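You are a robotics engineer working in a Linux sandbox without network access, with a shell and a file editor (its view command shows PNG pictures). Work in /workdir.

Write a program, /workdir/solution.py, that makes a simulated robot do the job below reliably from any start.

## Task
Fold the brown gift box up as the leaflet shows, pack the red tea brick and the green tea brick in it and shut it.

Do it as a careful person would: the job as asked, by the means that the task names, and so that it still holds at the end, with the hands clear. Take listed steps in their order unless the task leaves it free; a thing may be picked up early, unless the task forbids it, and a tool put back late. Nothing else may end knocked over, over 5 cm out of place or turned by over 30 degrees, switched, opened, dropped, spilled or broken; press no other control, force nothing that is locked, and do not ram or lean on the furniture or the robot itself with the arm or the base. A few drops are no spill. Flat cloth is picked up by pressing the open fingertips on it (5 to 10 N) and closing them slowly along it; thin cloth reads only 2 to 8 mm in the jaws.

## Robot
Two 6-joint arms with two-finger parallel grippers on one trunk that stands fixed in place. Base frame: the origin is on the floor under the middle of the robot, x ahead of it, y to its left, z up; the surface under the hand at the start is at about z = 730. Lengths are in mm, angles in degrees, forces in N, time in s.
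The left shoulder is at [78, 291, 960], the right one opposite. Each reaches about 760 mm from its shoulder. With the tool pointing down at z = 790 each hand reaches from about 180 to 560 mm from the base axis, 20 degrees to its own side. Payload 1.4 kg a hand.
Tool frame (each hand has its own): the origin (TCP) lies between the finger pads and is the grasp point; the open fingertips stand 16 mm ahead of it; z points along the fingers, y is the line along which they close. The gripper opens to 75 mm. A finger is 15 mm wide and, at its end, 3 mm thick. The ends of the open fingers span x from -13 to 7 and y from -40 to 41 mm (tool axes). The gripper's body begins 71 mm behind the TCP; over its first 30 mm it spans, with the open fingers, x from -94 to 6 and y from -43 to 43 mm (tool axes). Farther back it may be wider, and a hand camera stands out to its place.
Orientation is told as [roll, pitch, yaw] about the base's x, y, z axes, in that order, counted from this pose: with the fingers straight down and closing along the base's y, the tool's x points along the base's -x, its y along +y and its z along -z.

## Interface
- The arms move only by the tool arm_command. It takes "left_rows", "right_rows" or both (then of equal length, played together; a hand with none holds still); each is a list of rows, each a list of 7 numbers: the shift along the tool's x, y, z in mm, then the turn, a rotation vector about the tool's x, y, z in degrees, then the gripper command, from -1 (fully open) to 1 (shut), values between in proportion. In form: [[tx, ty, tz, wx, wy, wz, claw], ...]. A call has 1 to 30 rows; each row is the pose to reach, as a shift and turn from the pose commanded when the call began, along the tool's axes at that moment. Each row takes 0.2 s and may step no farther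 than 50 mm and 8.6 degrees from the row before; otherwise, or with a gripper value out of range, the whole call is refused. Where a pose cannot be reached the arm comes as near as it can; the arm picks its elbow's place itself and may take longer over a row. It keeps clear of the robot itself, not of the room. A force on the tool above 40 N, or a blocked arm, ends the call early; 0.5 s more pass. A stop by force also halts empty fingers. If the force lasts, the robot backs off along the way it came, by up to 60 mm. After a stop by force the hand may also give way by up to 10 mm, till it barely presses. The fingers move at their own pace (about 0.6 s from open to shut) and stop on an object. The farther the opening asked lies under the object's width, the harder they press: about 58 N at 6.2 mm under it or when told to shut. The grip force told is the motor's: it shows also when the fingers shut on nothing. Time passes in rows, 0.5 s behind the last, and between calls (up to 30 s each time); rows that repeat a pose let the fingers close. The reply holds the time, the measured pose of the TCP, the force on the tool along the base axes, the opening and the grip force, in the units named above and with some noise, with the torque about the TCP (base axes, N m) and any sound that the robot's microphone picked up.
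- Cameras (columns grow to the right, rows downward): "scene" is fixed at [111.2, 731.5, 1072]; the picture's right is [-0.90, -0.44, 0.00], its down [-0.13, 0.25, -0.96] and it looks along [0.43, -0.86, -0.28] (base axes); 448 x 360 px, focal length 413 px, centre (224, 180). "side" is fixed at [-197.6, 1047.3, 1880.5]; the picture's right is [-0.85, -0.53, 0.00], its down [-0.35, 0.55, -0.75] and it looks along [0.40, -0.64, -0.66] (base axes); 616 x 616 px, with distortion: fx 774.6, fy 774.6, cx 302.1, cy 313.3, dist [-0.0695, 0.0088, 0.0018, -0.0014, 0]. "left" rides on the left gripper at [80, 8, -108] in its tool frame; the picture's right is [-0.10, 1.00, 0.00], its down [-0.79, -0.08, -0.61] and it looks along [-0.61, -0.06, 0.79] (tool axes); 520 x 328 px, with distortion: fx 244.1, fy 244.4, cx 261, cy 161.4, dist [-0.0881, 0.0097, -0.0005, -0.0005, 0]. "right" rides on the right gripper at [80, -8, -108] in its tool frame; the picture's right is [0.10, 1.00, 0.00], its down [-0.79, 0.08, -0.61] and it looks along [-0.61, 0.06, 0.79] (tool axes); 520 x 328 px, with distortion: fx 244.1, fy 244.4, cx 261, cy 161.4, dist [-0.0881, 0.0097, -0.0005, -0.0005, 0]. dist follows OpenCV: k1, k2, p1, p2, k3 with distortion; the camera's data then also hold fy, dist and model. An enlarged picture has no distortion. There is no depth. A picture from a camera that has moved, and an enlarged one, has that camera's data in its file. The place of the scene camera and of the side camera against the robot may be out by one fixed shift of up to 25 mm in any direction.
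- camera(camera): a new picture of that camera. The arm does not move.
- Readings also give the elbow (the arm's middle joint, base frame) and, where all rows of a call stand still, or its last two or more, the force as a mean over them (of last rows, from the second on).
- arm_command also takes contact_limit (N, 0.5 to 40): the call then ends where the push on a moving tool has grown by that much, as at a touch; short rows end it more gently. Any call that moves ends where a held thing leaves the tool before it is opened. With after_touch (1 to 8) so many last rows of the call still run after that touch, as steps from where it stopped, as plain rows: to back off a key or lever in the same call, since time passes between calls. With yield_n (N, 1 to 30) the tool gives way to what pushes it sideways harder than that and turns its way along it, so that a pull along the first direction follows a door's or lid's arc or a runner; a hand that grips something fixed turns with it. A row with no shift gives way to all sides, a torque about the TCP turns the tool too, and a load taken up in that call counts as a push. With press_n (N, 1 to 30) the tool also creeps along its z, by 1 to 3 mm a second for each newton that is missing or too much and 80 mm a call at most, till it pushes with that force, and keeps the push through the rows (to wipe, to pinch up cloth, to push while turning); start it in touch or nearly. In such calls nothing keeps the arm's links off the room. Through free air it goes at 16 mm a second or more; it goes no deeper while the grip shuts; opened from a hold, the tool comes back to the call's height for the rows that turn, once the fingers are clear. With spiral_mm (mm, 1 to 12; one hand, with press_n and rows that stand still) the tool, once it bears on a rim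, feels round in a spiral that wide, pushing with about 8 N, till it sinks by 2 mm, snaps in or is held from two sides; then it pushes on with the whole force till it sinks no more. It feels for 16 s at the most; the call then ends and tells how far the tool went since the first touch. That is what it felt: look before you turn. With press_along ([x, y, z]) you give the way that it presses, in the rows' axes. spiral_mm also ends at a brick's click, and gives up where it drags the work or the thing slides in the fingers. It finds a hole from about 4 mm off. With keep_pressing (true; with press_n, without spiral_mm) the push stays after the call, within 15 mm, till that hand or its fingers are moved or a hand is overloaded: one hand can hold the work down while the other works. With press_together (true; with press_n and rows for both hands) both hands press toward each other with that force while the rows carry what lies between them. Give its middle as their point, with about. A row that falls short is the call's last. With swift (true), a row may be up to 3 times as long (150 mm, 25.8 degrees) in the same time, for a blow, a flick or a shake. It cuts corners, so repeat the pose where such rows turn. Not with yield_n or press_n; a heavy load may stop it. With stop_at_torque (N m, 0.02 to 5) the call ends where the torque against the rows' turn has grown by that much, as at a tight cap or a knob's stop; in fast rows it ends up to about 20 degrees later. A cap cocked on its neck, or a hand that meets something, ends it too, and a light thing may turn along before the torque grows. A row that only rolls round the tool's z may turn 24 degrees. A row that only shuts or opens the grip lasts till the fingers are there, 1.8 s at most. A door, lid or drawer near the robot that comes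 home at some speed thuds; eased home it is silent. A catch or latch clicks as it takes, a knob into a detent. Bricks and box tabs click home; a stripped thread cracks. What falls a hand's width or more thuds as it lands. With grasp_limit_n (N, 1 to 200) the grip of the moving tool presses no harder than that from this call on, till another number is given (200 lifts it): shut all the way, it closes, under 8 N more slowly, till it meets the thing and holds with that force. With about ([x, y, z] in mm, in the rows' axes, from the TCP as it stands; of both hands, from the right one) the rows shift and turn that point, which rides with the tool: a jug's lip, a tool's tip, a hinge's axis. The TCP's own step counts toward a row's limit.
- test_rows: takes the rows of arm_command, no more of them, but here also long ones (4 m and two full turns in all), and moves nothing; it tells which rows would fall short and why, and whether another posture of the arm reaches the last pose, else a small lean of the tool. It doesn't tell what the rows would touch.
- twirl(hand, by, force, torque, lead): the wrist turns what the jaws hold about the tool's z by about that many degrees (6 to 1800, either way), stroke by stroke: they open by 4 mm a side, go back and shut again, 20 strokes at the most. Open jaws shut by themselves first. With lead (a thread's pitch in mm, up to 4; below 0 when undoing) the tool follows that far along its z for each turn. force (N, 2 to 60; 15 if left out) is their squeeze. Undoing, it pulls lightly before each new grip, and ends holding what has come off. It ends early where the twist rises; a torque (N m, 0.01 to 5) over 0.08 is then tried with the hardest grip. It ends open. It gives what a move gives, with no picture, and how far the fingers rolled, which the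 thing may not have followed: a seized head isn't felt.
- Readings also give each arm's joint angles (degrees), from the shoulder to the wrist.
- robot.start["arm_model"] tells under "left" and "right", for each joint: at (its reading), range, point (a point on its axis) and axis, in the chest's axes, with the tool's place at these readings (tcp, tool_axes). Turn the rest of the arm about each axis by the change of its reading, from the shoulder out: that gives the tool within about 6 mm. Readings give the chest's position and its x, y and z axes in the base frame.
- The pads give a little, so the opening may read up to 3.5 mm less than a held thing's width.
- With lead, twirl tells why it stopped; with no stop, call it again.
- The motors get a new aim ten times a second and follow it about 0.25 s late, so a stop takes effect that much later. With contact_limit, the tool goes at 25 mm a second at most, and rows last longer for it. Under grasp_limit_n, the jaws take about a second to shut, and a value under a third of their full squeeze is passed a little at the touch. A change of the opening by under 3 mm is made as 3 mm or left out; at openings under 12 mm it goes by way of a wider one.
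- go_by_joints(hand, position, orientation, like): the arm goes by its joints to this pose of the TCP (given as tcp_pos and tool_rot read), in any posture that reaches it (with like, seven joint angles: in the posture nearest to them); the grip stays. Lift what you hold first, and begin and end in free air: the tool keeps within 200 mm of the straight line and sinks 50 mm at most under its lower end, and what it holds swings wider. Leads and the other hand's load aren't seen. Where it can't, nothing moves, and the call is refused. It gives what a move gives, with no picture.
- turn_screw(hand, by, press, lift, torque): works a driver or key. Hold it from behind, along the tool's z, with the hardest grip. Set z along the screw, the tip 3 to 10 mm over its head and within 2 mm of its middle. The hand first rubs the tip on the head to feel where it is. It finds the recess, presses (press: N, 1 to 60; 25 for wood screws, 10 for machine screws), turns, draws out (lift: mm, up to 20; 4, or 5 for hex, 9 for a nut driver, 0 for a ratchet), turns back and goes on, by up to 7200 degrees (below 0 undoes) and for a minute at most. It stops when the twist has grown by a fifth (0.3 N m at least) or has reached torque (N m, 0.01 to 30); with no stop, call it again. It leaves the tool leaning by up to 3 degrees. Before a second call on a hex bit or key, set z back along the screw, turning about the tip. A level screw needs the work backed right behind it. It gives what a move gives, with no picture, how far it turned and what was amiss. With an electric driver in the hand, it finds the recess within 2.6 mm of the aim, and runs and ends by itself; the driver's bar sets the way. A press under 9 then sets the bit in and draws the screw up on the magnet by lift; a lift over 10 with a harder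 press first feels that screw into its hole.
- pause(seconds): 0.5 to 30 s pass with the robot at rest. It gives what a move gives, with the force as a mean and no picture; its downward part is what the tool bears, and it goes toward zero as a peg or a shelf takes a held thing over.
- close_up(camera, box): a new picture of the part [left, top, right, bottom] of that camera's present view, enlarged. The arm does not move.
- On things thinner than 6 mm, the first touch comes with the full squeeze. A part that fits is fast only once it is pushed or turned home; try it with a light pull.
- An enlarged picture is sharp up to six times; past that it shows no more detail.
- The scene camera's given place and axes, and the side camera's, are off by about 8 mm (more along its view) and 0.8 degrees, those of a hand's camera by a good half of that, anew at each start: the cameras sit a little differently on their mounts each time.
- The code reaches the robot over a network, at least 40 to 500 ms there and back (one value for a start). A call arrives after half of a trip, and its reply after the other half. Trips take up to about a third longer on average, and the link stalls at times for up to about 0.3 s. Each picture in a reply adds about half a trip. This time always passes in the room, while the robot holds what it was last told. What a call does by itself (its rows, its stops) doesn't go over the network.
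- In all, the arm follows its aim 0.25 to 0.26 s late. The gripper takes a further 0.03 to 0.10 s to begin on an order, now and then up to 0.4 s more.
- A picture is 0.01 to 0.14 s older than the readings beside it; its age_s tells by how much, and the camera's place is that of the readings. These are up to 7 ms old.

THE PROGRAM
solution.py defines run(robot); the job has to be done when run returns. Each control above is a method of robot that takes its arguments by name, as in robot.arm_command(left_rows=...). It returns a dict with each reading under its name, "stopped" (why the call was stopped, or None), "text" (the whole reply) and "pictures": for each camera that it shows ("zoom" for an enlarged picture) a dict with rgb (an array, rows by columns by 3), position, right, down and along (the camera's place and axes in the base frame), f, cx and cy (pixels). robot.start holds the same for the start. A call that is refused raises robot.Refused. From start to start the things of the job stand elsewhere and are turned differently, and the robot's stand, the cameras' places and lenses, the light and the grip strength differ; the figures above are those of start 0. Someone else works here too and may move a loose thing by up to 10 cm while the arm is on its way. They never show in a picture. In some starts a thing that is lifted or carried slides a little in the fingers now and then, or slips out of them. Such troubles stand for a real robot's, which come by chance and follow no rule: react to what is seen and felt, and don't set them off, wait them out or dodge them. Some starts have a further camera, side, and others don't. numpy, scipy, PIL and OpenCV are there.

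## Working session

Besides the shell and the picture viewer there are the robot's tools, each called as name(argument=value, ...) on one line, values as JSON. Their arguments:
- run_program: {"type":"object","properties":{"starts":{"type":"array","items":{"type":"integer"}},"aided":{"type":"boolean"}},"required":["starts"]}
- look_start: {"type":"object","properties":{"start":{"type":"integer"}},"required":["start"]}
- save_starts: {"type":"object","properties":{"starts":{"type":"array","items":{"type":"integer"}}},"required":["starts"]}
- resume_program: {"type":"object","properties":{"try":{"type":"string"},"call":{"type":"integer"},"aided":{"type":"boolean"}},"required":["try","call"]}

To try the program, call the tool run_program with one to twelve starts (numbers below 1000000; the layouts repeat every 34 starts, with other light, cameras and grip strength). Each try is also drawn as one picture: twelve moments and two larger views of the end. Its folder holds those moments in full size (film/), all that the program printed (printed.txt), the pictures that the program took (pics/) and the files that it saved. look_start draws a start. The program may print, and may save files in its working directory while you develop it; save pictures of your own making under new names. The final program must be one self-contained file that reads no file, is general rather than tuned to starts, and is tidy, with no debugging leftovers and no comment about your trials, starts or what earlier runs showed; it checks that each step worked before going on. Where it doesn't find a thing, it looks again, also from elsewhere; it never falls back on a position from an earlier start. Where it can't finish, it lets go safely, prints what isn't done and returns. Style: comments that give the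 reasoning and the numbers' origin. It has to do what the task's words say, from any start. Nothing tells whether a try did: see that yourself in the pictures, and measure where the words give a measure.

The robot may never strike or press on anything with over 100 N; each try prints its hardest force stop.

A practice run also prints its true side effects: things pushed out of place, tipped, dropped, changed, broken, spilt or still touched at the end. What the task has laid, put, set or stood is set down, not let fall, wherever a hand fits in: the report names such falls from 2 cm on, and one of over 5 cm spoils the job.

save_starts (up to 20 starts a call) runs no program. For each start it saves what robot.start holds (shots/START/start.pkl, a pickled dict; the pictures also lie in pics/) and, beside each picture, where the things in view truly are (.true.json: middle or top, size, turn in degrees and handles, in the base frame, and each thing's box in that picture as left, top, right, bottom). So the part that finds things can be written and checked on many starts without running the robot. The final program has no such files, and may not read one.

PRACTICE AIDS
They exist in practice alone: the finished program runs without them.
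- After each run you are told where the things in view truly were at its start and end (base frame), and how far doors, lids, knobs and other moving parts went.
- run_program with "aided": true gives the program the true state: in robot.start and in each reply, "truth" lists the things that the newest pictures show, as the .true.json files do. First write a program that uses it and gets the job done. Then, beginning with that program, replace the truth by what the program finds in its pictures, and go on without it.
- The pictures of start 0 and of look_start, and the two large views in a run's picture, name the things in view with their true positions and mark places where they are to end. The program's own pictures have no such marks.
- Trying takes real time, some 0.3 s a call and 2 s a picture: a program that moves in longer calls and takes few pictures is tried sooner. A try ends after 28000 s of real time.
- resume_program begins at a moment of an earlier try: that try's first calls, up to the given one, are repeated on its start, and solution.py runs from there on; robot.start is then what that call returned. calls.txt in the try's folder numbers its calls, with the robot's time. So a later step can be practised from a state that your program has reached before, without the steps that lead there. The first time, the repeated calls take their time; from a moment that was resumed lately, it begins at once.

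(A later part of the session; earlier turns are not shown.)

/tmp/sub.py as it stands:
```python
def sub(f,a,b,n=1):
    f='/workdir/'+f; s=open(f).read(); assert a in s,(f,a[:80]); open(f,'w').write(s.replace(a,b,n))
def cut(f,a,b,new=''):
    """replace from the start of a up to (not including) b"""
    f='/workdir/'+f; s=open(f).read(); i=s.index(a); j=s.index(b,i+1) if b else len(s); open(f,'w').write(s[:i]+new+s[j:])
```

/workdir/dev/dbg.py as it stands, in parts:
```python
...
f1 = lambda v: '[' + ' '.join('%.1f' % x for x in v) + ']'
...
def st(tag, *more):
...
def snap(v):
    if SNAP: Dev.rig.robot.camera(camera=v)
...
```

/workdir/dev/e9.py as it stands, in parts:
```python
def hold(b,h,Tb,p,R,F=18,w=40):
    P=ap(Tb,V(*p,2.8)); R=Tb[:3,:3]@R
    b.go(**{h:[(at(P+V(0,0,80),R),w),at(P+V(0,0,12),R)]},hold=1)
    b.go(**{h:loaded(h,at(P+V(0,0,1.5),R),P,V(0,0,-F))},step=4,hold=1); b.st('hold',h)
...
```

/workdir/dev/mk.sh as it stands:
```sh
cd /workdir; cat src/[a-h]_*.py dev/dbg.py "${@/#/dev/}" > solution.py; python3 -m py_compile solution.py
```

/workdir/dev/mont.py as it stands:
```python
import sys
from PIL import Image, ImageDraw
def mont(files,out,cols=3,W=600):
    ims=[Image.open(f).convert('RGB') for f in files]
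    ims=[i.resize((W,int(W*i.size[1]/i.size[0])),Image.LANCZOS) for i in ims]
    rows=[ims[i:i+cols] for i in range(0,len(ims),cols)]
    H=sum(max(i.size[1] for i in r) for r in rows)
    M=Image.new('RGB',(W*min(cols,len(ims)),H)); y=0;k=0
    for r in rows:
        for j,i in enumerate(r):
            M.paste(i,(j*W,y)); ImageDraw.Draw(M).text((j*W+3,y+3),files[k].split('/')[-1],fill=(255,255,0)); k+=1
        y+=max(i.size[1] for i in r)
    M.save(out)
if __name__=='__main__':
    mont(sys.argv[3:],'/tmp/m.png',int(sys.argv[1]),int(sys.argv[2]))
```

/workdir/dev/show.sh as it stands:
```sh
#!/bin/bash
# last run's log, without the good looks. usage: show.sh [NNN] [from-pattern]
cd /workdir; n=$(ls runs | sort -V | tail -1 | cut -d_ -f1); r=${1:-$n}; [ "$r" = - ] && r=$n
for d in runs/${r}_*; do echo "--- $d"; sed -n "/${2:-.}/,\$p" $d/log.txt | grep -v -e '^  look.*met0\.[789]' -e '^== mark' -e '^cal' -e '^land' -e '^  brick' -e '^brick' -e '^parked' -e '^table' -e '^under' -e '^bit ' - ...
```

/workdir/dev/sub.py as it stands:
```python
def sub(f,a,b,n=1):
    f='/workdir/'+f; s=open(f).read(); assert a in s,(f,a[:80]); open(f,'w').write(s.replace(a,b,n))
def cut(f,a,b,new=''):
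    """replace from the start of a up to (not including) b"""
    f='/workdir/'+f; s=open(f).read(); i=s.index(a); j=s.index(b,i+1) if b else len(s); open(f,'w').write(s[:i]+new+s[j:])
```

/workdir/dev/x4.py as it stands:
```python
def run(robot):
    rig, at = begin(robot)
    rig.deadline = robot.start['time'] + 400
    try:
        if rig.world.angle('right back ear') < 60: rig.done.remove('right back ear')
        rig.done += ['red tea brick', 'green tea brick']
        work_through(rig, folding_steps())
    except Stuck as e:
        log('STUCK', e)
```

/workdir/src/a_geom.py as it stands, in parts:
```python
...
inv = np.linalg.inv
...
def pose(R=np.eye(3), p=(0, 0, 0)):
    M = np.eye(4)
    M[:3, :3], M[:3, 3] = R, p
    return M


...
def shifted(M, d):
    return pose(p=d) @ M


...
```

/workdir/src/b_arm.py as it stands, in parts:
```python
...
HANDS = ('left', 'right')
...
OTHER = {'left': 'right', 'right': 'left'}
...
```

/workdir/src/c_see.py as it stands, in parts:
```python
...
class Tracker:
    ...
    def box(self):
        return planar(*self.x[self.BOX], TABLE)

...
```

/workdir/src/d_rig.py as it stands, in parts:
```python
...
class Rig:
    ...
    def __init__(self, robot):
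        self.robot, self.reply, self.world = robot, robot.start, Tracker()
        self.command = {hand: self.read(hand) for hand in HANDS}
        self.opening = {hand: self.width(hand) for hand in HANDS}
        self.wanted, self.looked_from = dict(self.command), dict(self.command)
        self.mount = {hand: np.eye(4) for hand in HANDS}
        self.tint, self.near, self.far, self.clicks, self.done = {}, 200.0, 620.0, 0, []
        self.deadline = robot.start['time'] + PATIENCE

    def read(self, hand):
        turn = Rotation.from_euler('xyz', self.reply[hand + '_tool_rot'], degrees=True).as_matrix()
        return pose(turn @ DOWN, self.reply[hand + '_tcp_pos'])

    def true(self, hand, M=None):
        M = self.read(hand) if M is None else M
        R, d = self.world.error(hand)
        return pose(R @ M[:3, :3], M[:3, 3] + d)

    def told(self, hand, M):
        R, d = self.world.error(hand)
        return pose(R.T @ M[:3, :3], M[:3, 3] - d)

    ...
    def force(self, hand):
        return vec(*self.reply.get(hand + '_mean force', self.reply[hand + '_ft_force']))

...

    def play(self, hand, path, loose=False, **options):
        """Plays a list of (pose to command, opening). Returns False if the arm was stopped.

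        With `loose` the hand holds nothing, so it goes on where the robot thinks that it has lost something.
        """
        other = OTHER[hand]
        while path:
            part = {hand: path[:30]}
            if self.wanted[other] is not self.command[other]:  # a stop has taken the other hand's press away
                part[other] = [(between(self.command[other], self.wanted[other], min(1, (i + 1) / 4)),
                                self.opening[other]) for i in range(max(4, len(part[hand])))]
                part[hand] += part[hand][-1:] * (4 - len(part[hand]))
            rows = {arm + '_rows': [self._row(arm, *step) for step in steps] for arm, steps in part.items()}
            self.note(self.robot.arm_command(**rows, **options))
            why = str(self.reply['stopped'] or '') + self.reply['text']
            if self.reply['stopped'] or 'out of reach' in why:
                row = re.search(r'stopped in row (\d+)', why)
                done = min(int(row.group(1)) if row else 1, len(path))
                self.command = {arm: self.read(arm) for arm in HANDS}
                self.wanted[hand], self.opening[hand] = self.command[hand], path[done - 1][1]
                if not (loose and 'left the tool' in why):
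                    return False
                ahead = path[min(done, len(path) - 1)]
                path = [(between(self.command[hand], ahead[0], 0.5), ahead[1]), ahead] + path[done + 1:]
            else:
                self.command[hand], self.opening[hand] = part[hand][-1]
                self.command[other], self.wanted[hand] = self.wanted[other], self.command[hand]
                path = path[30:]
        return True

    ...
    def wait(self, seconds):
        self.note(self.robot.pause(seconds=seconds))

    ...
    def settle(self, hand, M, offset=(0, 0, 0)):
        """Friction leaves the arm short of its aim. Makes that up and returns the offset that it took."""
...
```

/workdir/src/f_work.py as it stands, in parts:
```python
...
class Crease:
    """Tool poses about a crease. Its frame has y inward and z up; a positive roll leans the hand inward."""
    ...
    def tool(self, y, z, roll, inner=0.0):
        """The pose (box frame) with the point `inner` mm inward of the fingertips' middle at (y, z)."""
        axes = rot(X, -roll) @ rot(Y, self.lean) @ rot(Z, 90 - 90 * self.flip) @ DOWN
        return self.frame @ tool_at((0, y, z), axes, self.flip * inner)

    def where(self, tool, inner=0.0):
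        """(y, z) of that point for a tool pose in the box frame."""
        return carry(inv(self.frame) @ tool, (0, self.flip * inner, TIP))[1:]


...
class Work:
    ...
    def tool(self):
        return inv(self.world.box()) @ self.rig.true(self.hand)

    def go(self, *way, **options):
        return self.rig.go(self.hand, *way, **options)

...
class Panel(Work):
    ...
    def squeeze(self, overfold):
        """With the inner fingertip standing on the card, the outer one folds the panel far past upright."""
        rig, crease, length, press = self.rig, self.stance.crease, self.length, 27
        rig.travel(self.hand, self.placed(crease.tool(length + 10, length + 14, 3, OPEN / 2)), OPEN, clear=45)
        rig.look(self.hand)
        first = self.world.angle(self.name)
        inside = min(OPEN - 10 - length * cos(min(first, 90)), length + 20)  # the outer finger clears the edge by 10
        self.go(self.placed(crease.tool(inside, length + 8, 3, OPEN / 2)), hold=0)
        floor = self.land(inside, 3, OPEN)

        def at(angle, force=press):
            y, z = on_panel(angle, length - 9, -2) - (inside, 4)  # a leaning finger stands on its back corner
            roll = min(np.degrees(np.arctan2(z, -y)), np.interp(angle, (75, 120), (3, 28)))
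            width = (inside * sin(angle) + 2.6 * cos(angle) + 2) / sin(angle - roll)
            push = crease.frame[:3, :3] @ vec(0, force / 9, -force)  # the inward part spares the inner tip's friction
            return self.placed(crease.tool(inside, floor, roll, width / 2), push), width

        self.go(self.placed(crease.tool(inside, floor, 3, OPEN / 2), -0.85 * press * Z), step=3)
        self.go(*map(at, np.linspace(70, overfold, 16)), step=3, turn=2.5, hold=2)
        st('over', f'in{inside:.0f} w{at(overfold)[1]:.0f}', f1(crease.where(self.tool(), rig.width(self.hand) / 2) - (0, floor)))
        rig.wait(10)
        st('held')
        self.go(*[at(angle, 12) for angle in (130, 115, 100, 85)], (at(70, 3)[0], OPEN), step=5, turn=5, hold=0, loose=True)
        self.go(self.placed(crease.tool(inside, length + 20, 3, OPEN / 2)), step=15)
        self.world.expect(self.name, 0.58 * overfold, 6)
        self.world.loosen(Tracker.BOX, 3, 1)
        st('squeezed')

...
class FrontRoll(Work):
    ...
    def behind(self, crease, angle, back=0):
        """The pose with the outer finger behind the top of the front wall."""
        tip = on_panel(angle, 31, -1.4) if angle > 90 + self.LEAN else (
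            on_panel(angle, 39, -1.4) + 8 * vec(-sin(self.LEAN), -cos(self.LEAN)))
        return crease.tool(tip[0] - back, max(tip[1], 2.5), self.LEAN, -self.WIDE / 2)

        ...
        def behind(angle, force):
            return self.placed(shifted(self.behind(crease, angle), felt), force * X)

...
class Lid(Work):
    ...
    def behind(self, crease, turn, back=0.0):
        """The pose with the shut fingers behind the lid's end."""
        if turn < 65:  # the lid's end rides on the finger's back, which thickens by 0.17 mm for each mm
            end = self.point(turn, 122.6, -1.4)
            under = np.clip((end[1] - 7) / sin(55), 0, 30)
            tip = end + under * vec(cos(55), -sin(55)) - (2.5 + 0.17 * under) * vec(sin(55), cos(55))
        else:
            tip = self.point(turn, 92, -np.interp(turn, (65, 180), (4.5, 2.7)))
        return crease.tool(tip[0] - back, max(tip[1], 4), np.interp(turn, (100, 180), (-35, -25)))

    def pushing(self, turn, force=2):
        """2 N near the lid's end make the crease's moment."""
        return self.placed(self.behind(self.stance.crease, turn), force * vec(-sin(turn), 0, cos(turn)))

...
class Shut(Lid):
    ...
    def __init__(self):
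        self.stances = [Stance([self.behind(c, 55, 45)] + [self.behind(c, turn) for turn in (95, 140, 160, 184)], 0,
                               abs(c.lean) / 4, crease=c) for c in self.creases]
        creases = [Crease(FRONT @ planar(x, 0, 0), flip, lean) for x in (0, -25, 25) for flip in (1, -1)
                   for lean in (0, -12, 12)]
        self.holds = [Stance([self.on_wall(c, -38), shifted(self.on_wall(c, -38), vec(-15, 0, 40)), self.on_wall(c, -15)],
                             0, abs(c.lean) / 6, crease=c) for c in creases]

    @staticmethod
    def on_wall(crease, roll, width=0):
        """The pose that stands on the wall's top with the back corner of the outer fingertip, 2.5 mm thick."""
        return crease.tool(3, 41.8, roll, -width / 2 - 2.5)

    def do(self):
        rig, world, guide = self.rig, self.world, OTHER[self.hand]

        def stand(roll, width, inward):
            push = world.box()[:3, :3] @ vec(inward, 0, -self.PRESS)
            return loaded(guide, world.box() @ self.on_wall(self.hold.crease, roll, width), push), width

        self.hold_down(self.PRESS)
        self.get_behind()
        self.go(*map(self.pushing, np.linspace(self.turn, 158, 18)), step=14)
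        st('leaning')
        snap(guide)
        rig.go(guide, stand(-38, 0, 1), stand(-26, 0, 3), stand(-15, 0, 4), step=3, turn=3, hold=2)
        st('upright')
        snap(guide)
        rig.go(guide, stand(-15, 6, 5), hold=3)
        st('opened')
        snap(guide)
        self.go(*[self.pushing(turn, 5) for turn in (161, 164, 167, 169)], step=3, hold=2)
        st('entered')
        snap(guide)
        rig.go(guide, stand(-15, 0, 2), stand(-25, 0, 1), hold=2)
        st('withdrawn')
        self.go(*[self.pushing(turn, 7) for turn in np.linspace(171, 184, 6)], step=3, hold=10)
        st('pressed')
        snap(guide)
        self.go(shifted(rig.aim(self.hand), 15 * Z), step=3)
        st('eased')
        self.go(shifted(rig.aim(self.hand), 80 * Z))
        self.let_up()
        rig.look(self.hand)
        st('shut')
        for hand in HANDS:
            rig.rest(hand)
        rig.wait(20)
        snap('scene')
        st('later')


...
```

```bash
cd /workdir; ls runs/038_start0/pics/*.png | tail -10; python3 dev/mont.py 3 520 $(ls runs/038_start0/pics/*.png | tail -9); grep -e "look" runs/038_start0/log.txt | tail -5 | cut -c1-160
```

```text
runs/038_start0/pics/582_right.png
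runs/038_start0/pics/587_left.png
runs/038_start0/pics/591_right.png
runs/038_start0/pics/594_left.png
runs/038_start0/pics/596_left.png
runs/038_start0/pics/598_left.png
runs/038_start0/pics/600_left.png
runs/038_start0/pics/603_left.png
runs/038_start0/pics/607_right.png
runs/038_start0/pics/612_scene.png
  look right c510 met0.75 box[402.1 41.1 -89.0] err[0.1 -9.3 3.2 0.2 0.5 0.2]
  look right c517 met0.79 box[402.0 41.1 -88.9] err[0.6 -9.2 2.6 -0.0 0.5 0.1]
  look left c522 met0.89 box[401.9 41.1 -88.9] err[-2.2 -4.4 1.1 0.9 3.0 3.3]
  look right c526 met0.79 box[402.1 41.0 -89.1] err[-1.6 -6.9 1.6 0.2 0.8 0.2]
  look right c542 met0.90 box[402.0 40.9 -88.9] err[-1.0 -16.5 -0.1 -0.3 0.4 -0.3]
```

View /tmp/m.png

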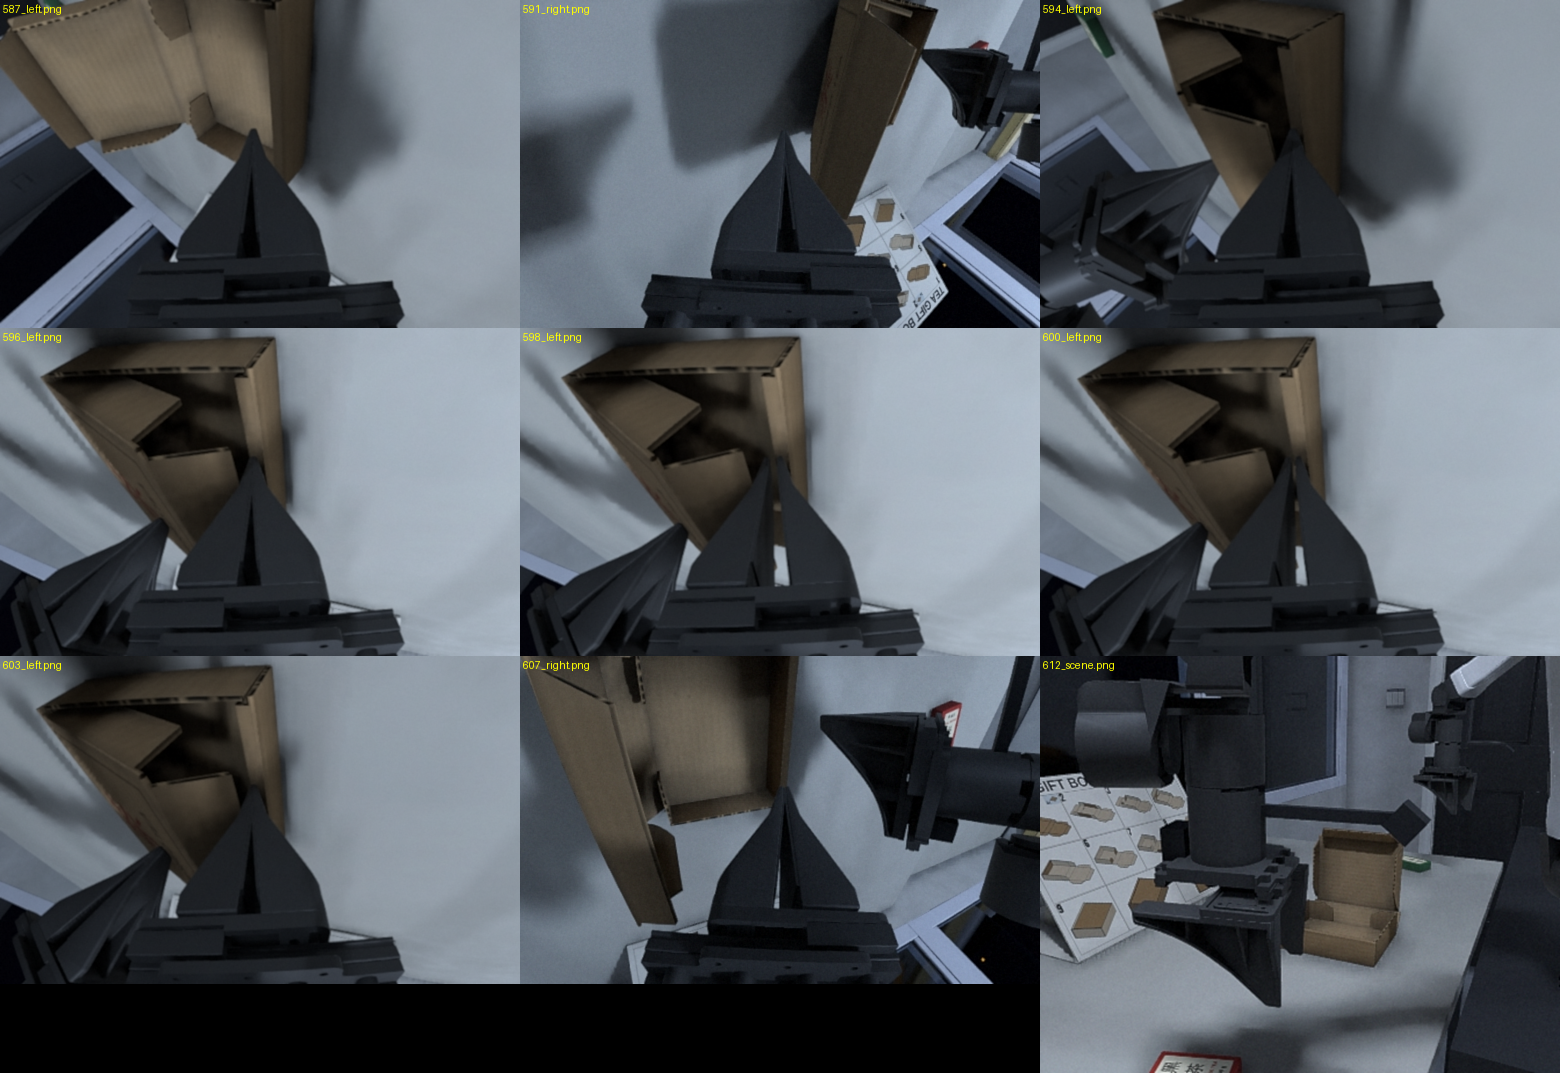

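```bash
cd /workdir; python3 - <<'EOF'
exec(open('/workdir/dev/sub.py').read())
F='src/f_work.py'
sub(F,"np.interp(turn, (100, 180), (-35, -25))","-35")
sub(F,"self.on_wall(c, -15)]","self.on_wall(c, -6)]")
sub(F,'''    def on_wall(crease, roll, width=0):''','''    def on_wall(crease, roll, width=0, rock=0):''')
sub(F,"return crease.tool(3, 41.8, roll, -width / 2 - 2.5)","return Crease(crease.frame, crease.flip, crease.lean + rock).tool(3, 41.8, roll, -width / 2 - 2.5)")
sub(F,"def stand(roll, width, inward):","def stand(roll, width, inward, rock=0):")
sub(F,"self.on_wall(self.hold.crease, roll, width), push), width","self.on_wall(self.hold.crease, roll, width, rock), push), width + 1.5 * (width > 0)")
cut(F,"        rig.go(guide, stand(-38, 0, 1)","        rig.go(guide, stand(-15, 0, 2)",'''        rig.go(guide, stand(-38, 0, 1), stand(-22, 0, 3), step=3, turn=4, hold=0)
        st('half')
        self.go(self.pushing(154), hold=0)
        rig.go(guide, stand(-6, 0, 4), step=3, turn=4, hold=0)
        st('upright')
        rig.go(guide, stand(-6, 6, 5), hold=3)
        st('opened')
        snap(guide)
        for turn in (156, 159, 162, 165, 168):
            self.go(self.pushing(turn, 8), step=3, hold=2)
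            st(f'turn{turn}', f1(self.tool()[:3, 3] - self.behind(self.stance.crease, turn)[:3, 3]))
            if rig.force(self.hand)[2] > 14:
                rig.go(guide, *[stand(-6, 6, 5, rock) for rock in (6, -6, 6, -6, 0)], turn=4)
                st('rocked', f1(self.tool()[:3, 3] - self.behind(self.stance.crease, turn)[:3, 3]))
        snap(guide)
''')
sub(F,"rig.go(guide, stand(-15, 0, 2), stand(-25, 0, 1), hold=2)","rig.go(guide, stand(-6, 0, 2), stand(-20, 0, 1), hold=2)")
sub(F,"        rig.wait(20)\n","        rig.wait(10)\n")
EOF
grep "== mark" runs/038_start0/log.txt; bash dev/mk.sh x4.py
```

```text
== mark moved call 466
== mark moved call 475
== mark right back ear call 492
== mark back wall call 518
== mark lid call 546
```

resume_program(try="038_start0", call=518, aided=true)

```text
start 0: the program ran to its end; ended at 1385 s after 38 calls; force stops 1, the hardest at 43 N; side effects: none; picture: runs/039_start0/film.png
truly, at the start (base frame, mm): brown gift box middle [387.0, 59.0, 731.0], turned -91.0 degrees; red tea brick middle [427.0, 240.0, 741.0], turned -72.0 degrees; brown gift box inside top [389.0, 59.0, 733.0], turned -91.0 degrees; green tea brick middle [433.0, -203.0, 741.0], turned 52.0 degrees; brown gift box right front ear middle [298.0, -41.0, 731.0], turned to -0.0 degrees (shut 90.0, open 0.0); brown gift box right side middle [385.0, -43.0, 731.0], turned to 0.0 degrees (shut 90.0, open 0.0); brown gift box front wall middle [301.0, 60.0, 731.0], turned to -0.0 degrees (shut 90.0, open 0.0); brown gift box wall top middle [278.0, 61.0, 731.0], turned to -0.0 degrees (shut 90.0, open 0.0); brown gift box right back ear middle [471.0, -44.0, 731.0], turned to 0.0 degrees (shut 90.0, open 0.0);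 brown gift box inner wall middle [255.0, 61.0, 731.0], turned to 0.0 degrees (shut 90.0, open 0.0); brown gift box left front ear middle [301.0, 161.0, 731.0], turned to -0.0 degrees (shut 90.0, open 0.0); brown gift box back wall middle [473.0, 57.0, 731.0], turned to -0.0 degrees (shut 90.0, open 0.0); brown gift box left side middle [389.0, 160.0, 731.0], turned to 0.0 degrees (shut 90.0, open 0.0); brown gift box right lid wing middle [555.0, -36.0, 731.0], turned to 0.0 degrees (shut 90.0, open 0.0); brown gift box lid middle [554.0, 55.0, 731.0], turned to 0.0 degrees (shut 90.0, open 0.0); brown gift box left back ear middle [474.0, 158.0, 731.0], turned to 0.0 degrees (shut 90.0, open 0.0)
truly, at the end (base frame, mm): brown gift box middle [401.0, 51.0, 731.0], turned 179.0 degrees; red tea brick middle [400.0, 428.0, 741.0], turned -70.0 degrees; brown gift box inside top [401.0, 49.0, 733.0], turned 179.0 degrees; green tea brick middle [401.0, -427.0, 741.0], turned 69.0 degrees; brown gift box wall top middle [403.0, 115.0, 771.0], turned to 82.7 degrees (shut 90.0, open 0.0); brown gift box front wall middle [403.0, 118.0, 751.0], turned to 89.3 degrees (shut 90.0, open 0.0); brown gift box lid middle [399.0, -37.0, 823.0], turned to 43.1 degrees (shut 90.0, open 0.0); brown gift box right lid wing middle [324.0, -21.0, 825.0], turned to 95.6 degrees (shut 90.0, open 0.0); brown gift box right side middle [320.0, 53.0, 751.0], turned to 89.0 degrees (shut 90.0, open 0.0); brown gift box lid flap middle [400.0, -21.0, 892.0], turned to 54.7 degrees (shut 90.0, open 0.0); brown gift box back wall middle [400.0, -28.0, 747.0], turned to 49.9 degrees (shut 90.0, open 0.0); brown gift box right back ear middle [340.0, -12.0, 751.0], turned to 86.8 degrees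 (shut 90.0, open 0.0); brown gift box left lid wing middle [475.0, -25.0, 825.0], turned to 95.2 degrees (shut 90.0, open 0.0); brown gift box left side middle [483.0, 49.0, 751.0], turned to 88.6 degrees (shut 90.0, open 0.0)
truly, parts that move: brown gift box right front ear turns from 90 (shut) to 0 (open) degrees: -0 at the start, -0 to -0 on the way, -0 at the end; brown gift box right side turns from 90 (shut) to 0 (open) degrees: 0 at the start, 0 to 90.9 on the way, 89 at the end; brown gift box front wall turns from 90 (shut) to 0 (open) degrees: -0 at the start, -0 to 90.7 on the way, 89.3 at the end; brown gift box wall top turns from 90 (shut) to 0 (open) degrees: -0 at the start, -0 to 82.7 on the way, 82.7 at the end; brown gift box right back ear turns from 90 (shut) to 0 (open) degrees: 0 at the start, 0 to 147.1 on the way, 86.8 at the end; brown gift box inner wall turns from 90 (shut) to 0 (open) degrees: 0 at the start, 0 to 97.7 on the way, 96.1 at the end; brown gift box left front ear turns from 90 (shut) to 0 (open) degrees: -0 at the start, -0 to -0 on the way, -0 at the end; brown gift box back wall turns from 90 (shut) to 0 (open) degrees: -0 at the start, -0.4 to 91.6 on the way, 49.9 at the end
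```

```bash
cd /workdir; bash dev/show.sh - . 60; python3 dev/mont.py 3 520 $(ls runs/039_start0/pics/*.png | tail -6)
```

```text
--- runs/039_start0
resumed /workdir/runs/038_start0/marks.pkl back wall
WORK lid right 8
hold c526 l:F[-6 0 17] B[402 48]-90 RFE=90 RS=89 FW=91 WT=81 RBE=87 IW=98 LFE=90 BW=42 LS=89 RLW=96 LID=8 LBE=84 LLW=95 LF=55
leaning c530 l:F[-8 1 17] r:F[8 -4 11] w0.0 g44 B[402 48]-90 FW=89 RBE=90 BW=91 LID=70 LBE=90 LF=51
half c532 l:F[-9 4 18] r:F[14 -4 16] w0.0 g45 B[402 48]-90 RBE=89 BW=84 LID=77 LBE=89 LF=49
upright c534 l:F[-7 2 18] r:F[10 -3 14] w0.0 g45 B[402 48]-90 LID=74 LF=68
opened c535 l:F[-8 2 20] w7.5 g0 r:F[6 -1 8] B[402 46]-90 BW=86 LID=72 LF=74
turn156 c537 l:F[-7 1 21] w7.6 g0 r:F[4 0 7] B[402 46]-90 BW=88 LID=75 LF=78 [4.4 -4.2 -6.7]
turn159 c538 l:F[-6 2 20] w7.6 g0 r:F[3 0 6] B[402 46]-90 LID=78 [5.5 -4.4 -6.1]
turn162 c539 l:F[-7 2 20] w7.5 g0 r:F[11 -3 16] B[402 46]-90 RBE=90 BW=91 LID=75 LBE=90 LF=81 [4.8 -4.2 -3.0]
rocked c540 l:F[-7 4 21] w7.6 g0 r:F[10 -3 15] B[402 46]-91 [4.6 -4.2 -3.0]
turn165 c541 l:F[-7 4 20] w7.5 g0 r:F[17 -5 26] B[402 46]-91 RBE=93 LBE=92 [5.8 -4.6 0.1]
rocked c542 l:F[-7 4 21] w7.6 g0 r:F[15 -4 25] B[402 47]-91 RBE=96 LBE=96 [5.3 -4.6 0.2]
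turn168 c543 l:F[-6 3 20] w7.5 g0 r:F[19 -6 29] B[402 47]-91 RBE=102 LBE=101 [7.3 -5.7 0.0]
rocked c544 l:F[-7 4 20] w7.5 g0 r:F[19 -6 29] B[402 47]-91 WT=82 RBE=109 IW=96 BW=92 LID=74 LBE=109 [6.1 -5.7 0.2]
withdrawn c546 l:F[-5 3 21] r:F[18 -5 28] w0.0 g45 B[402 50]-91 LF=79
  # 547 ['stopped in row 4 (right hand): the force on the tool passed its limit at 43 N 
pressed c547 l:F[-2 1 5] r:F[7 -1 12] w0.0 g0 B[402 51]-91 RBE=103 LID=75 LBE=102 LF=78
eased c549 l:F[-5 2 20] r:F[0 1 0] w0.0 g0 B[402 51]-91 FW=91 RBE=89 BW=87 LID=78 LBE=89 LF=73
shut c552 l:F[0 1 -1] r:F[0 0 -1] w0.0 g0 B[401 51]-91 FW=89 RBE=87 BW=50 LID=43 LBE=85 LF=55
later c556 B[401 51]-91
```

View /tmp/m.png

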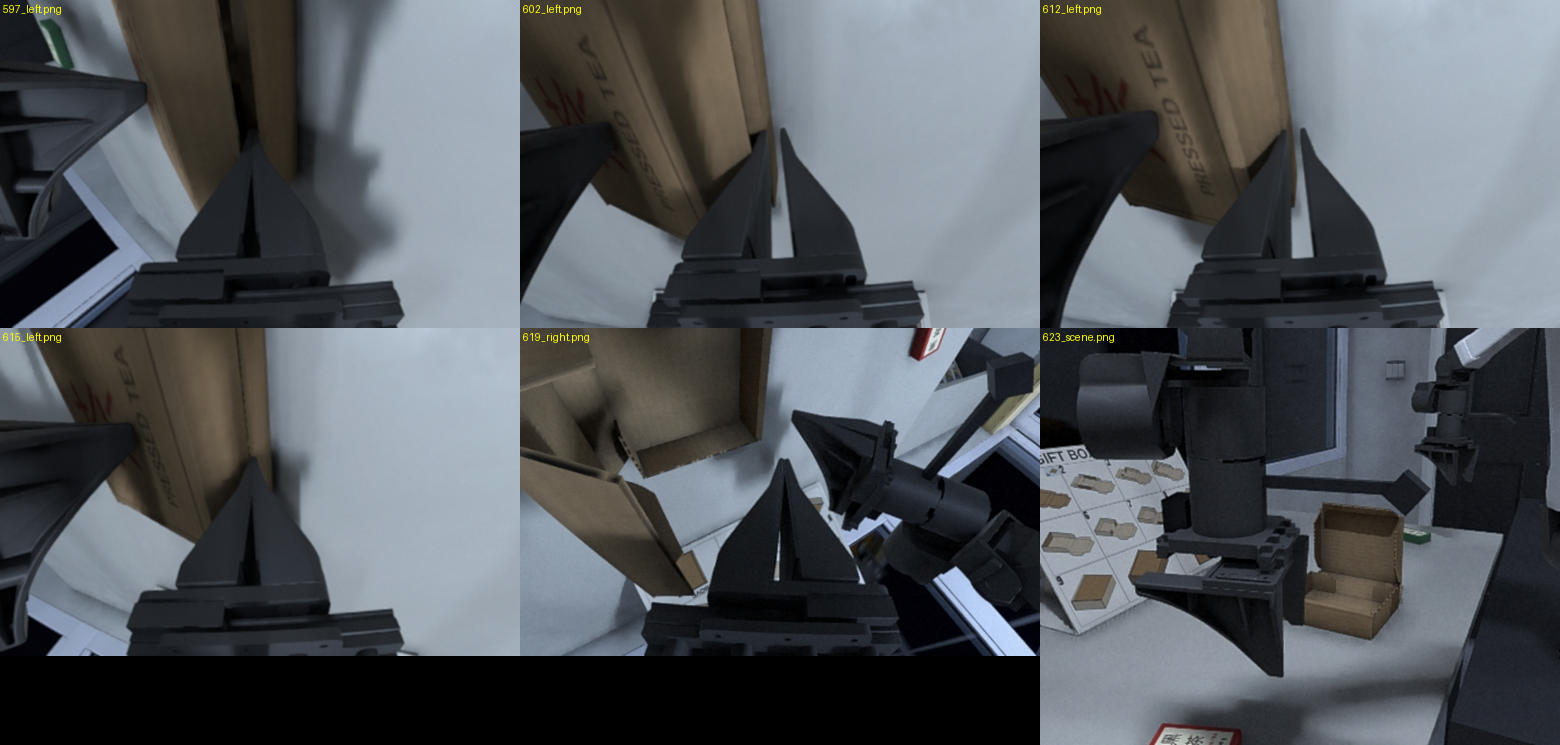

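```bash
cd /workdir; grep -e look -e "#" runs/039_start0/log.txt | cut -c1-150; grep -e look runs/038_start0/log.txt | tail -4 | cut -c1-150
```

```text
  look left c522 met0.88 box[402.1 41.0 -89.0] err[-2.1 -4.1 1.3 1.0 2.5 3.2]
  look right c528 met0.83 box[402.0 41.0 -88.9] err[1.3 -9.1 1.5 -0.1 0.6 -0.1]
  # 547 ['stopped in row 4 (right hand): the force on the tool passed its limit at 43 N (the readings are from after the stop); the commanded pose is 
  look right c552 met0.86 box[402.2 40.9 -89.1] err[0.9 -17.1 -0.6 -0.5 1.4 2.0]
  look right c517 met0.79 box[402.0 41.1 -88.9] err[0.6 -9.2 2.6 -0.0 0.5 0.1]
  look left c522 met0.89 box[401.9 41.1 -88.9] err[-2.2 -4.4 1.1 0.9 3.0 3.3]
  look right c526 met0.79 box[402.1 41.0 -89.1] err[-1.6 -6.9 1.6 0.2 0.8 0.2]
  look right c542 met0.90 box[402.0 40.9 -88.9] err[-1.0 -16.5 -0.1 -0.3 0.4 -0.3]
```

```bash
cd /workdir; python3 - <<'EOF'
exec(open('/workdir/dev/sub.py').read())
F='src/f_work.py'; D='src/d_rig.py'
sub(D,"        self.mount = {hand: np.eye(4) for hand in HANDS}\n","        self.mount = {hand: np.eye(4) for hand in HANDS}\n        self.lower = {hand: 2.5 for hand in HANDS}  # how much sooner the fingertips touch down than pictures tell\n")
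sub(D,"return pose(R @ M[:3, :3], M[:3, 3] + d)","return pose(R @ M[:3, :3], M[:3, 3] + d - self.lower[hand] * Z)")
sub(D,"return pose(R.T @ M[:3, :3], M[:3, 3] - d)","return pose(R.T @ M[:3, :3], M[:3, 3] - d + self.lower[hand] * Z)")
sub(D,"def play(self, hand, path, loose=False, **options):","def play(self, hand, path, loose=False, beside=None, **options):")
sub(D,'''where the robot thinks that it has lost something.
        """
        other = OTHER[hand]
''','''where the robot thinks that it has lost something.
        `beside` is a true pose to which the other hand moves meanwhile.
        """
        other, ramp = OTHER[hand], 4
        if beside is not None:
            self.wanted[other], ramp = self.told(other, beside), min(len(path), 30)
''')
sub(D,'''min(1, (i + 1) / 4)),
                                self.opening[other]) for i in range(max(4, len(part[hand])))]
                part[hand] += part[hand][-1:] * (4 - len(part[hand]))''','''min(1, (i + 1) / ramp)),
                                self.opening[other]) for i in range(max(ramp, len(part[hand])))]
                part[hand] += part[hand][-1:] * (ramp - len(part[hand]))''')
sub(F,"self.on_wall(c, -6)]","self.on_wall(c, -13)]")
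sub(F,"push), width + 1.5 * (width > 0)","push), width + 2 * (width > 0)")
cut(F,"        self.go(*map(self.pushing, np.linspace(self.turn, 158, 18)), step=14)","        st('withdrawn')",'''        self.go(*map(self.pushing, np.linspace(self.turn, 150, 17)), step=14)
        offset = rig.settle(self.hand, self.pushing(150, 0))

        def lid(turn, force=0):
            return shifted(self.pushing(turn, force), offset)

        def note(tag, turn):
            st(tag, f1(self.tool()[:3, 3] - self.behind(self.stance.crease, turn)[:3, 3]),
               f1(self.hold.crease.where(inv(world.box()) @ rig.true(guide), -rig.width(guide) / 2 - 2.5)))

        note('leaning', 150)
        self.go(lid(157), step=4)
        note('met', 157)
        snap(guide)
        rig.go(guide, stand(-24, 0, 2), turn=3, hold=0, beside=lid(155))
        note('half', 155)
        rig.go(guide, stand(-13, 0, 3), turn=3, hold=0, beside=lid(153))
        note('upright', 153)
        snap(guide)
        rig.go(guide, stand(-13, 9, 4), step=2, hold=2, beside=lid(151))
        note('opened', 151)
        snap(guide)
        for turn, width in ((156, 9), (159, 9), (162, 6), (165, 6), (168, 6)):
            if width != 9 and turn == 162:
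                rig.go(guide, stand(-13, 5.5, 4), hold=2)
            self.go(lid(turn, 5), step=3, hold=2)
            note(f'turn{turn}', turn)
            if rig.force(self.hand)[2] > 14:
                rig.go(guide, *[stand(-13, 9 if width == 9 else 5.5, 4, rock) for rock in (6, -6, 6, -6, 0)], turn=4)
                note('rocked', turn)
        snap(guide)
        rig.go(guide, stand(-13, 0, 2), stand(-22, 0, 1), hold=2)
''')
sub(F,"self.go(*[self.pushing(turn, 7) for turn in np.linspace(171, 184, 6)], step=3, hold=10)","self.go(*[lid(turn, 7) for turn in np.linspace(171, 183, 6)], step=3, hold=10)")
EOF
bash dev/mk.sh x4.py
```

```text
(no output)
```

resume_program(try="038_start0", call=518, aided=true)

```text
start 0: the program ran to its end; ended at 1388 s after 41 calls; force stops 0; side effects: none; picture: runs/040_start0/film.png
truly, at the start (base frame, mm): brown gift box middle [387.0, 59.0, 731.0], turned -91.0 degrees; red tea brick middle [427.0, 240.0, 741.0], turned -72.0 degrees; brown gift box inside top [389.0, 59.0, 733.0], turned -91.0 degrees; green tea brick middle [433.0, -203.0, 741.0], turned 52.0 degrees; brown gift box right front ear middle [298.0, -41.0, 731.0], turned to -0.0 degrees (shut 90.0, open 0.0); brown gift box right side middle [385.0, -43.0, 731.0], turned to 0.0 degrees (shut 90.0, open 0.0); brown gift box front wall middle [301.0, 60.0, 731.0], turned to -0.0 degrees (shut 90.0, open 0.0); brown gift box wall top middle [278.0, 61.0, 731.0], turned to -0.0 degrees (shut 90.0, open 0.0); brown gift box right back ear middle [471.0, -44.0, 731.0], turned to 0.0 degrees (shut 90.0, open 0.0); brown gift box inner wall middle [255.0, 61.0, 731.0], turned to 0.0 degrees (shut 90.0, open 0.0); brown gift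 box left front ear middle [301.0, 161.0, 731.0], turned to -0.0 degrees (shut 90.0, open 0.0); brown gift box back wall middle [473.0, 57.0, 731.0], turned to -0.0 degrees (shut 90.0, open 0.0); brown gift box left side middle [389.0, 160.0, 731.0], turned to 0.0 degrees (shut 90.0, open 0.0); brown gift box right lid wing middle [555.0, -36.0, 731.0], turned to 0.0 degrees (shut 90.0, open 0.0); brown gift box lid middle [554.0, 55.0, 731.0], turned to 0.0 degrees (shut 90.0, open 0.0); brown gift box left back ear middle [474.0, 158.0, 731.0], turned to 0.0 degrees (shut 90.0, open 0.0)
truly, at the end (base frame, mm): brown gift box middle [412.0, 79.0, 731.0], turned 173.0 degrees; red tea brick middle [400.0, 428.0, 741.0], turned -70.0 degrees; green tea brick middle [401.0, -427.0, 741.0], turned 69.0 degrees; brown gift box wall top middle [420.0, 142.0, 771.0], turned to 82.0 degrees (shut 90.0, open 0.0); brown gift box front wall middle [421.0, 145.0, 751.0], turned to 89.3 degrees (shut 90.0, open 0.0); brown gift box right side middle [331.0, 90.0, 751.0], turned to 89.0 degrees (shut 90.0, open 0.0); brown gift box right lid wing middle [329.0, 28.0, 821.0], turned to 95.5 degrees (shut 90.0, open 0.0); brown gift box lid flap middle [405.0, 28.0, 893.0], turned to 26.8 degrees (shut 90.0, open 0.0); brown gift box right back ear middle [345.0, 23.0, 751.0], turned to 86.8 degrees (shut 90.0, open 0.0); brown gift box left side middle [493.0, 69.0, 751.0], turned to 88.7 degrees (shut 90.0, open 0.0); brown gift box lid middle [402.0, 4.0, 822.0], turned to 51.6 degrees (shut 90.0, open 0.0)
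truly, parts that move: brown gift box right front ear turns from 90 (shut) to 0 (open) degrees: -0 at the start, -0 to 90 on the way, 89.5 at the end; brown gift box right side turns from 90 (shut) to 0 (open) degrees: 0 at the start, 0 to 89.1 on the way, 89 at the end; brown gift box front wall turns from 90 (shut) to 0 (open) degrees: -0 at the start, -0 to 90.6 on the way, 89.3 at the end; brown gift box wall top turns from 90 (shut) to 0 (open) degrees: -0 at the start, -0 to 82 on the way, 82 at the end; brown gift box right back ear turns from 90 (shut) to 0 (open) degrees: 0 at the start, 0 to 90.4 on the way, 86.8 at the end; brown gift box inner wall turns from 90 (shut) to 0 (open) degrees: 0 at the start, 0 to 97.7 on the way, 96.9 at the end; brown gift box left front ear turns from 90 (shut) to 0 (open) degrees: -0 at the start, -0 to -0 on the way, -0 at the end; brown gift box back wall turns from 90 (shut) to 0 (open) degrees: -0 at the start, -0 to 90.7 on the way, 73.9 at the end
```

```bash
cd /workdir; bash dev/show.sh - . 60; python3 dev/mont.py 3 520 $(ls runs/040_start0/pics/*.png | tail -7 | head -6)
```

```text
--- runs/040_start0
resumed /workdir/runs/039_start0/marks.pkl back wall
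WORK lid right 14
hold c527 l:F[-6 1 17] B[402 47]-90 RFE=90 RS=89 FW=91 WT=81 RBE=87 IW=98 LFE=90 BW=42 LS=89 RLW=96 LID=8 LBE=84 LLW=95 LF=54
leaning c533 l:F[-5 0 15] r:F[0 1 1] w0.0 g44 B[402 46]-90 RBE=90 BW=91 LID=58 LBE=90 [-0.3 1.2 0.0] [1.4 34.1]
met c534 l:F[-5 1 16] r:F[2 -3 2] w0.0 g45 B[402 46]-90 LID=66 [0.3 0.8 -0.4] [1.5 34.1]
half c536 l:F[-3 0 14] r:F[-1 1 2] w0.0 g45 B[402 45]-90 LID=66 LF=55 [-0.1 1.2 -2.8] [2.0 36.1]
upright c537 l:F[-4 0 12] r:F[1 0 3] w0.0 g44 B[402 45]-90 FW=89 BW=86 LID=68 LBE=89 LF=63 [0.5 0.2 -3.8] [2.0 37.0]
opened c539 l:F[-5 0 14] w10.8 g0 r:F[1 2 -1] B[402 42]-90 FW=90 RBE=89 BW=87 LID=68 LF=69 [0.7 0.6 -5.9] [-5.4 34.9]
turn156 c541 l:F[-6 0 13] w10.8 g0 r:F[4 -1 4] B[402 42]-90 LID=70 [3.0 -0.3 -3.8] [-5.2 34.9]
turn159 c542 l:F[-7 0 14] w10.7 g0 r:F[7 -2 10] B[402 42]-90 FW=89 LID=71 LF=67 [4.6 -0.5 -0.8] [-5.8 34.8]
turn162 c544 l:F[-5 2 13] w6.5 g0 r:F[11 -1 16] B[402 42]-90 BW=84 LID=75 LF=62 [6.8 -1.2 1.6] [-2.1 35.6]
rocked c545 l:F[-1 2 -1] w6.6 g0 r:F[1 0 2] B[399 38]-102 BW=90 LID=76 LF=58 [3.4 1.4 -5.3] [-4.2 26.2]
turn165 c546 l:F[-2 1 -3] w6.5 g0 r:F[3 -1 5] B[399 38]-102 BW=90 LID=78 LF=50 [4.4 1.1 -4.3] [-6.5 24.9]
turn168 c547 l:F[-3 1 -3] w6.5 g0 r:F[3 0 6] B[399 38]-102 LID=81 LF=40 [5.4 1.1 -2.9] [-8.8 24.3]
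withdrawn c549 l:F[1 2 -1] r:F[1 0 2] w0.0 g44 B[398 38]-102 RBE=90 BW=91 LBE=90 LF=43
pressed c550 l:F[-1 1 -1] r:F[7 0 18] w0.0 g44 B[398 43]-102 WT=82 IW=97 LID=87 LF=11
eased c552 l:F[1 1 -1] r:F[1 1 6] w0.0 g44 B[398 43]-102
  CHEAT box [402 41 -89]
shut c555 l:F[0 1 -1] r:F[0 0 0] w0.0 g45 B[401 58]-101 RBE=88 BW=74 LID=63 LBE=88 LF=27
later c559 B[412 79]-97 RBE=87 LID=52
```

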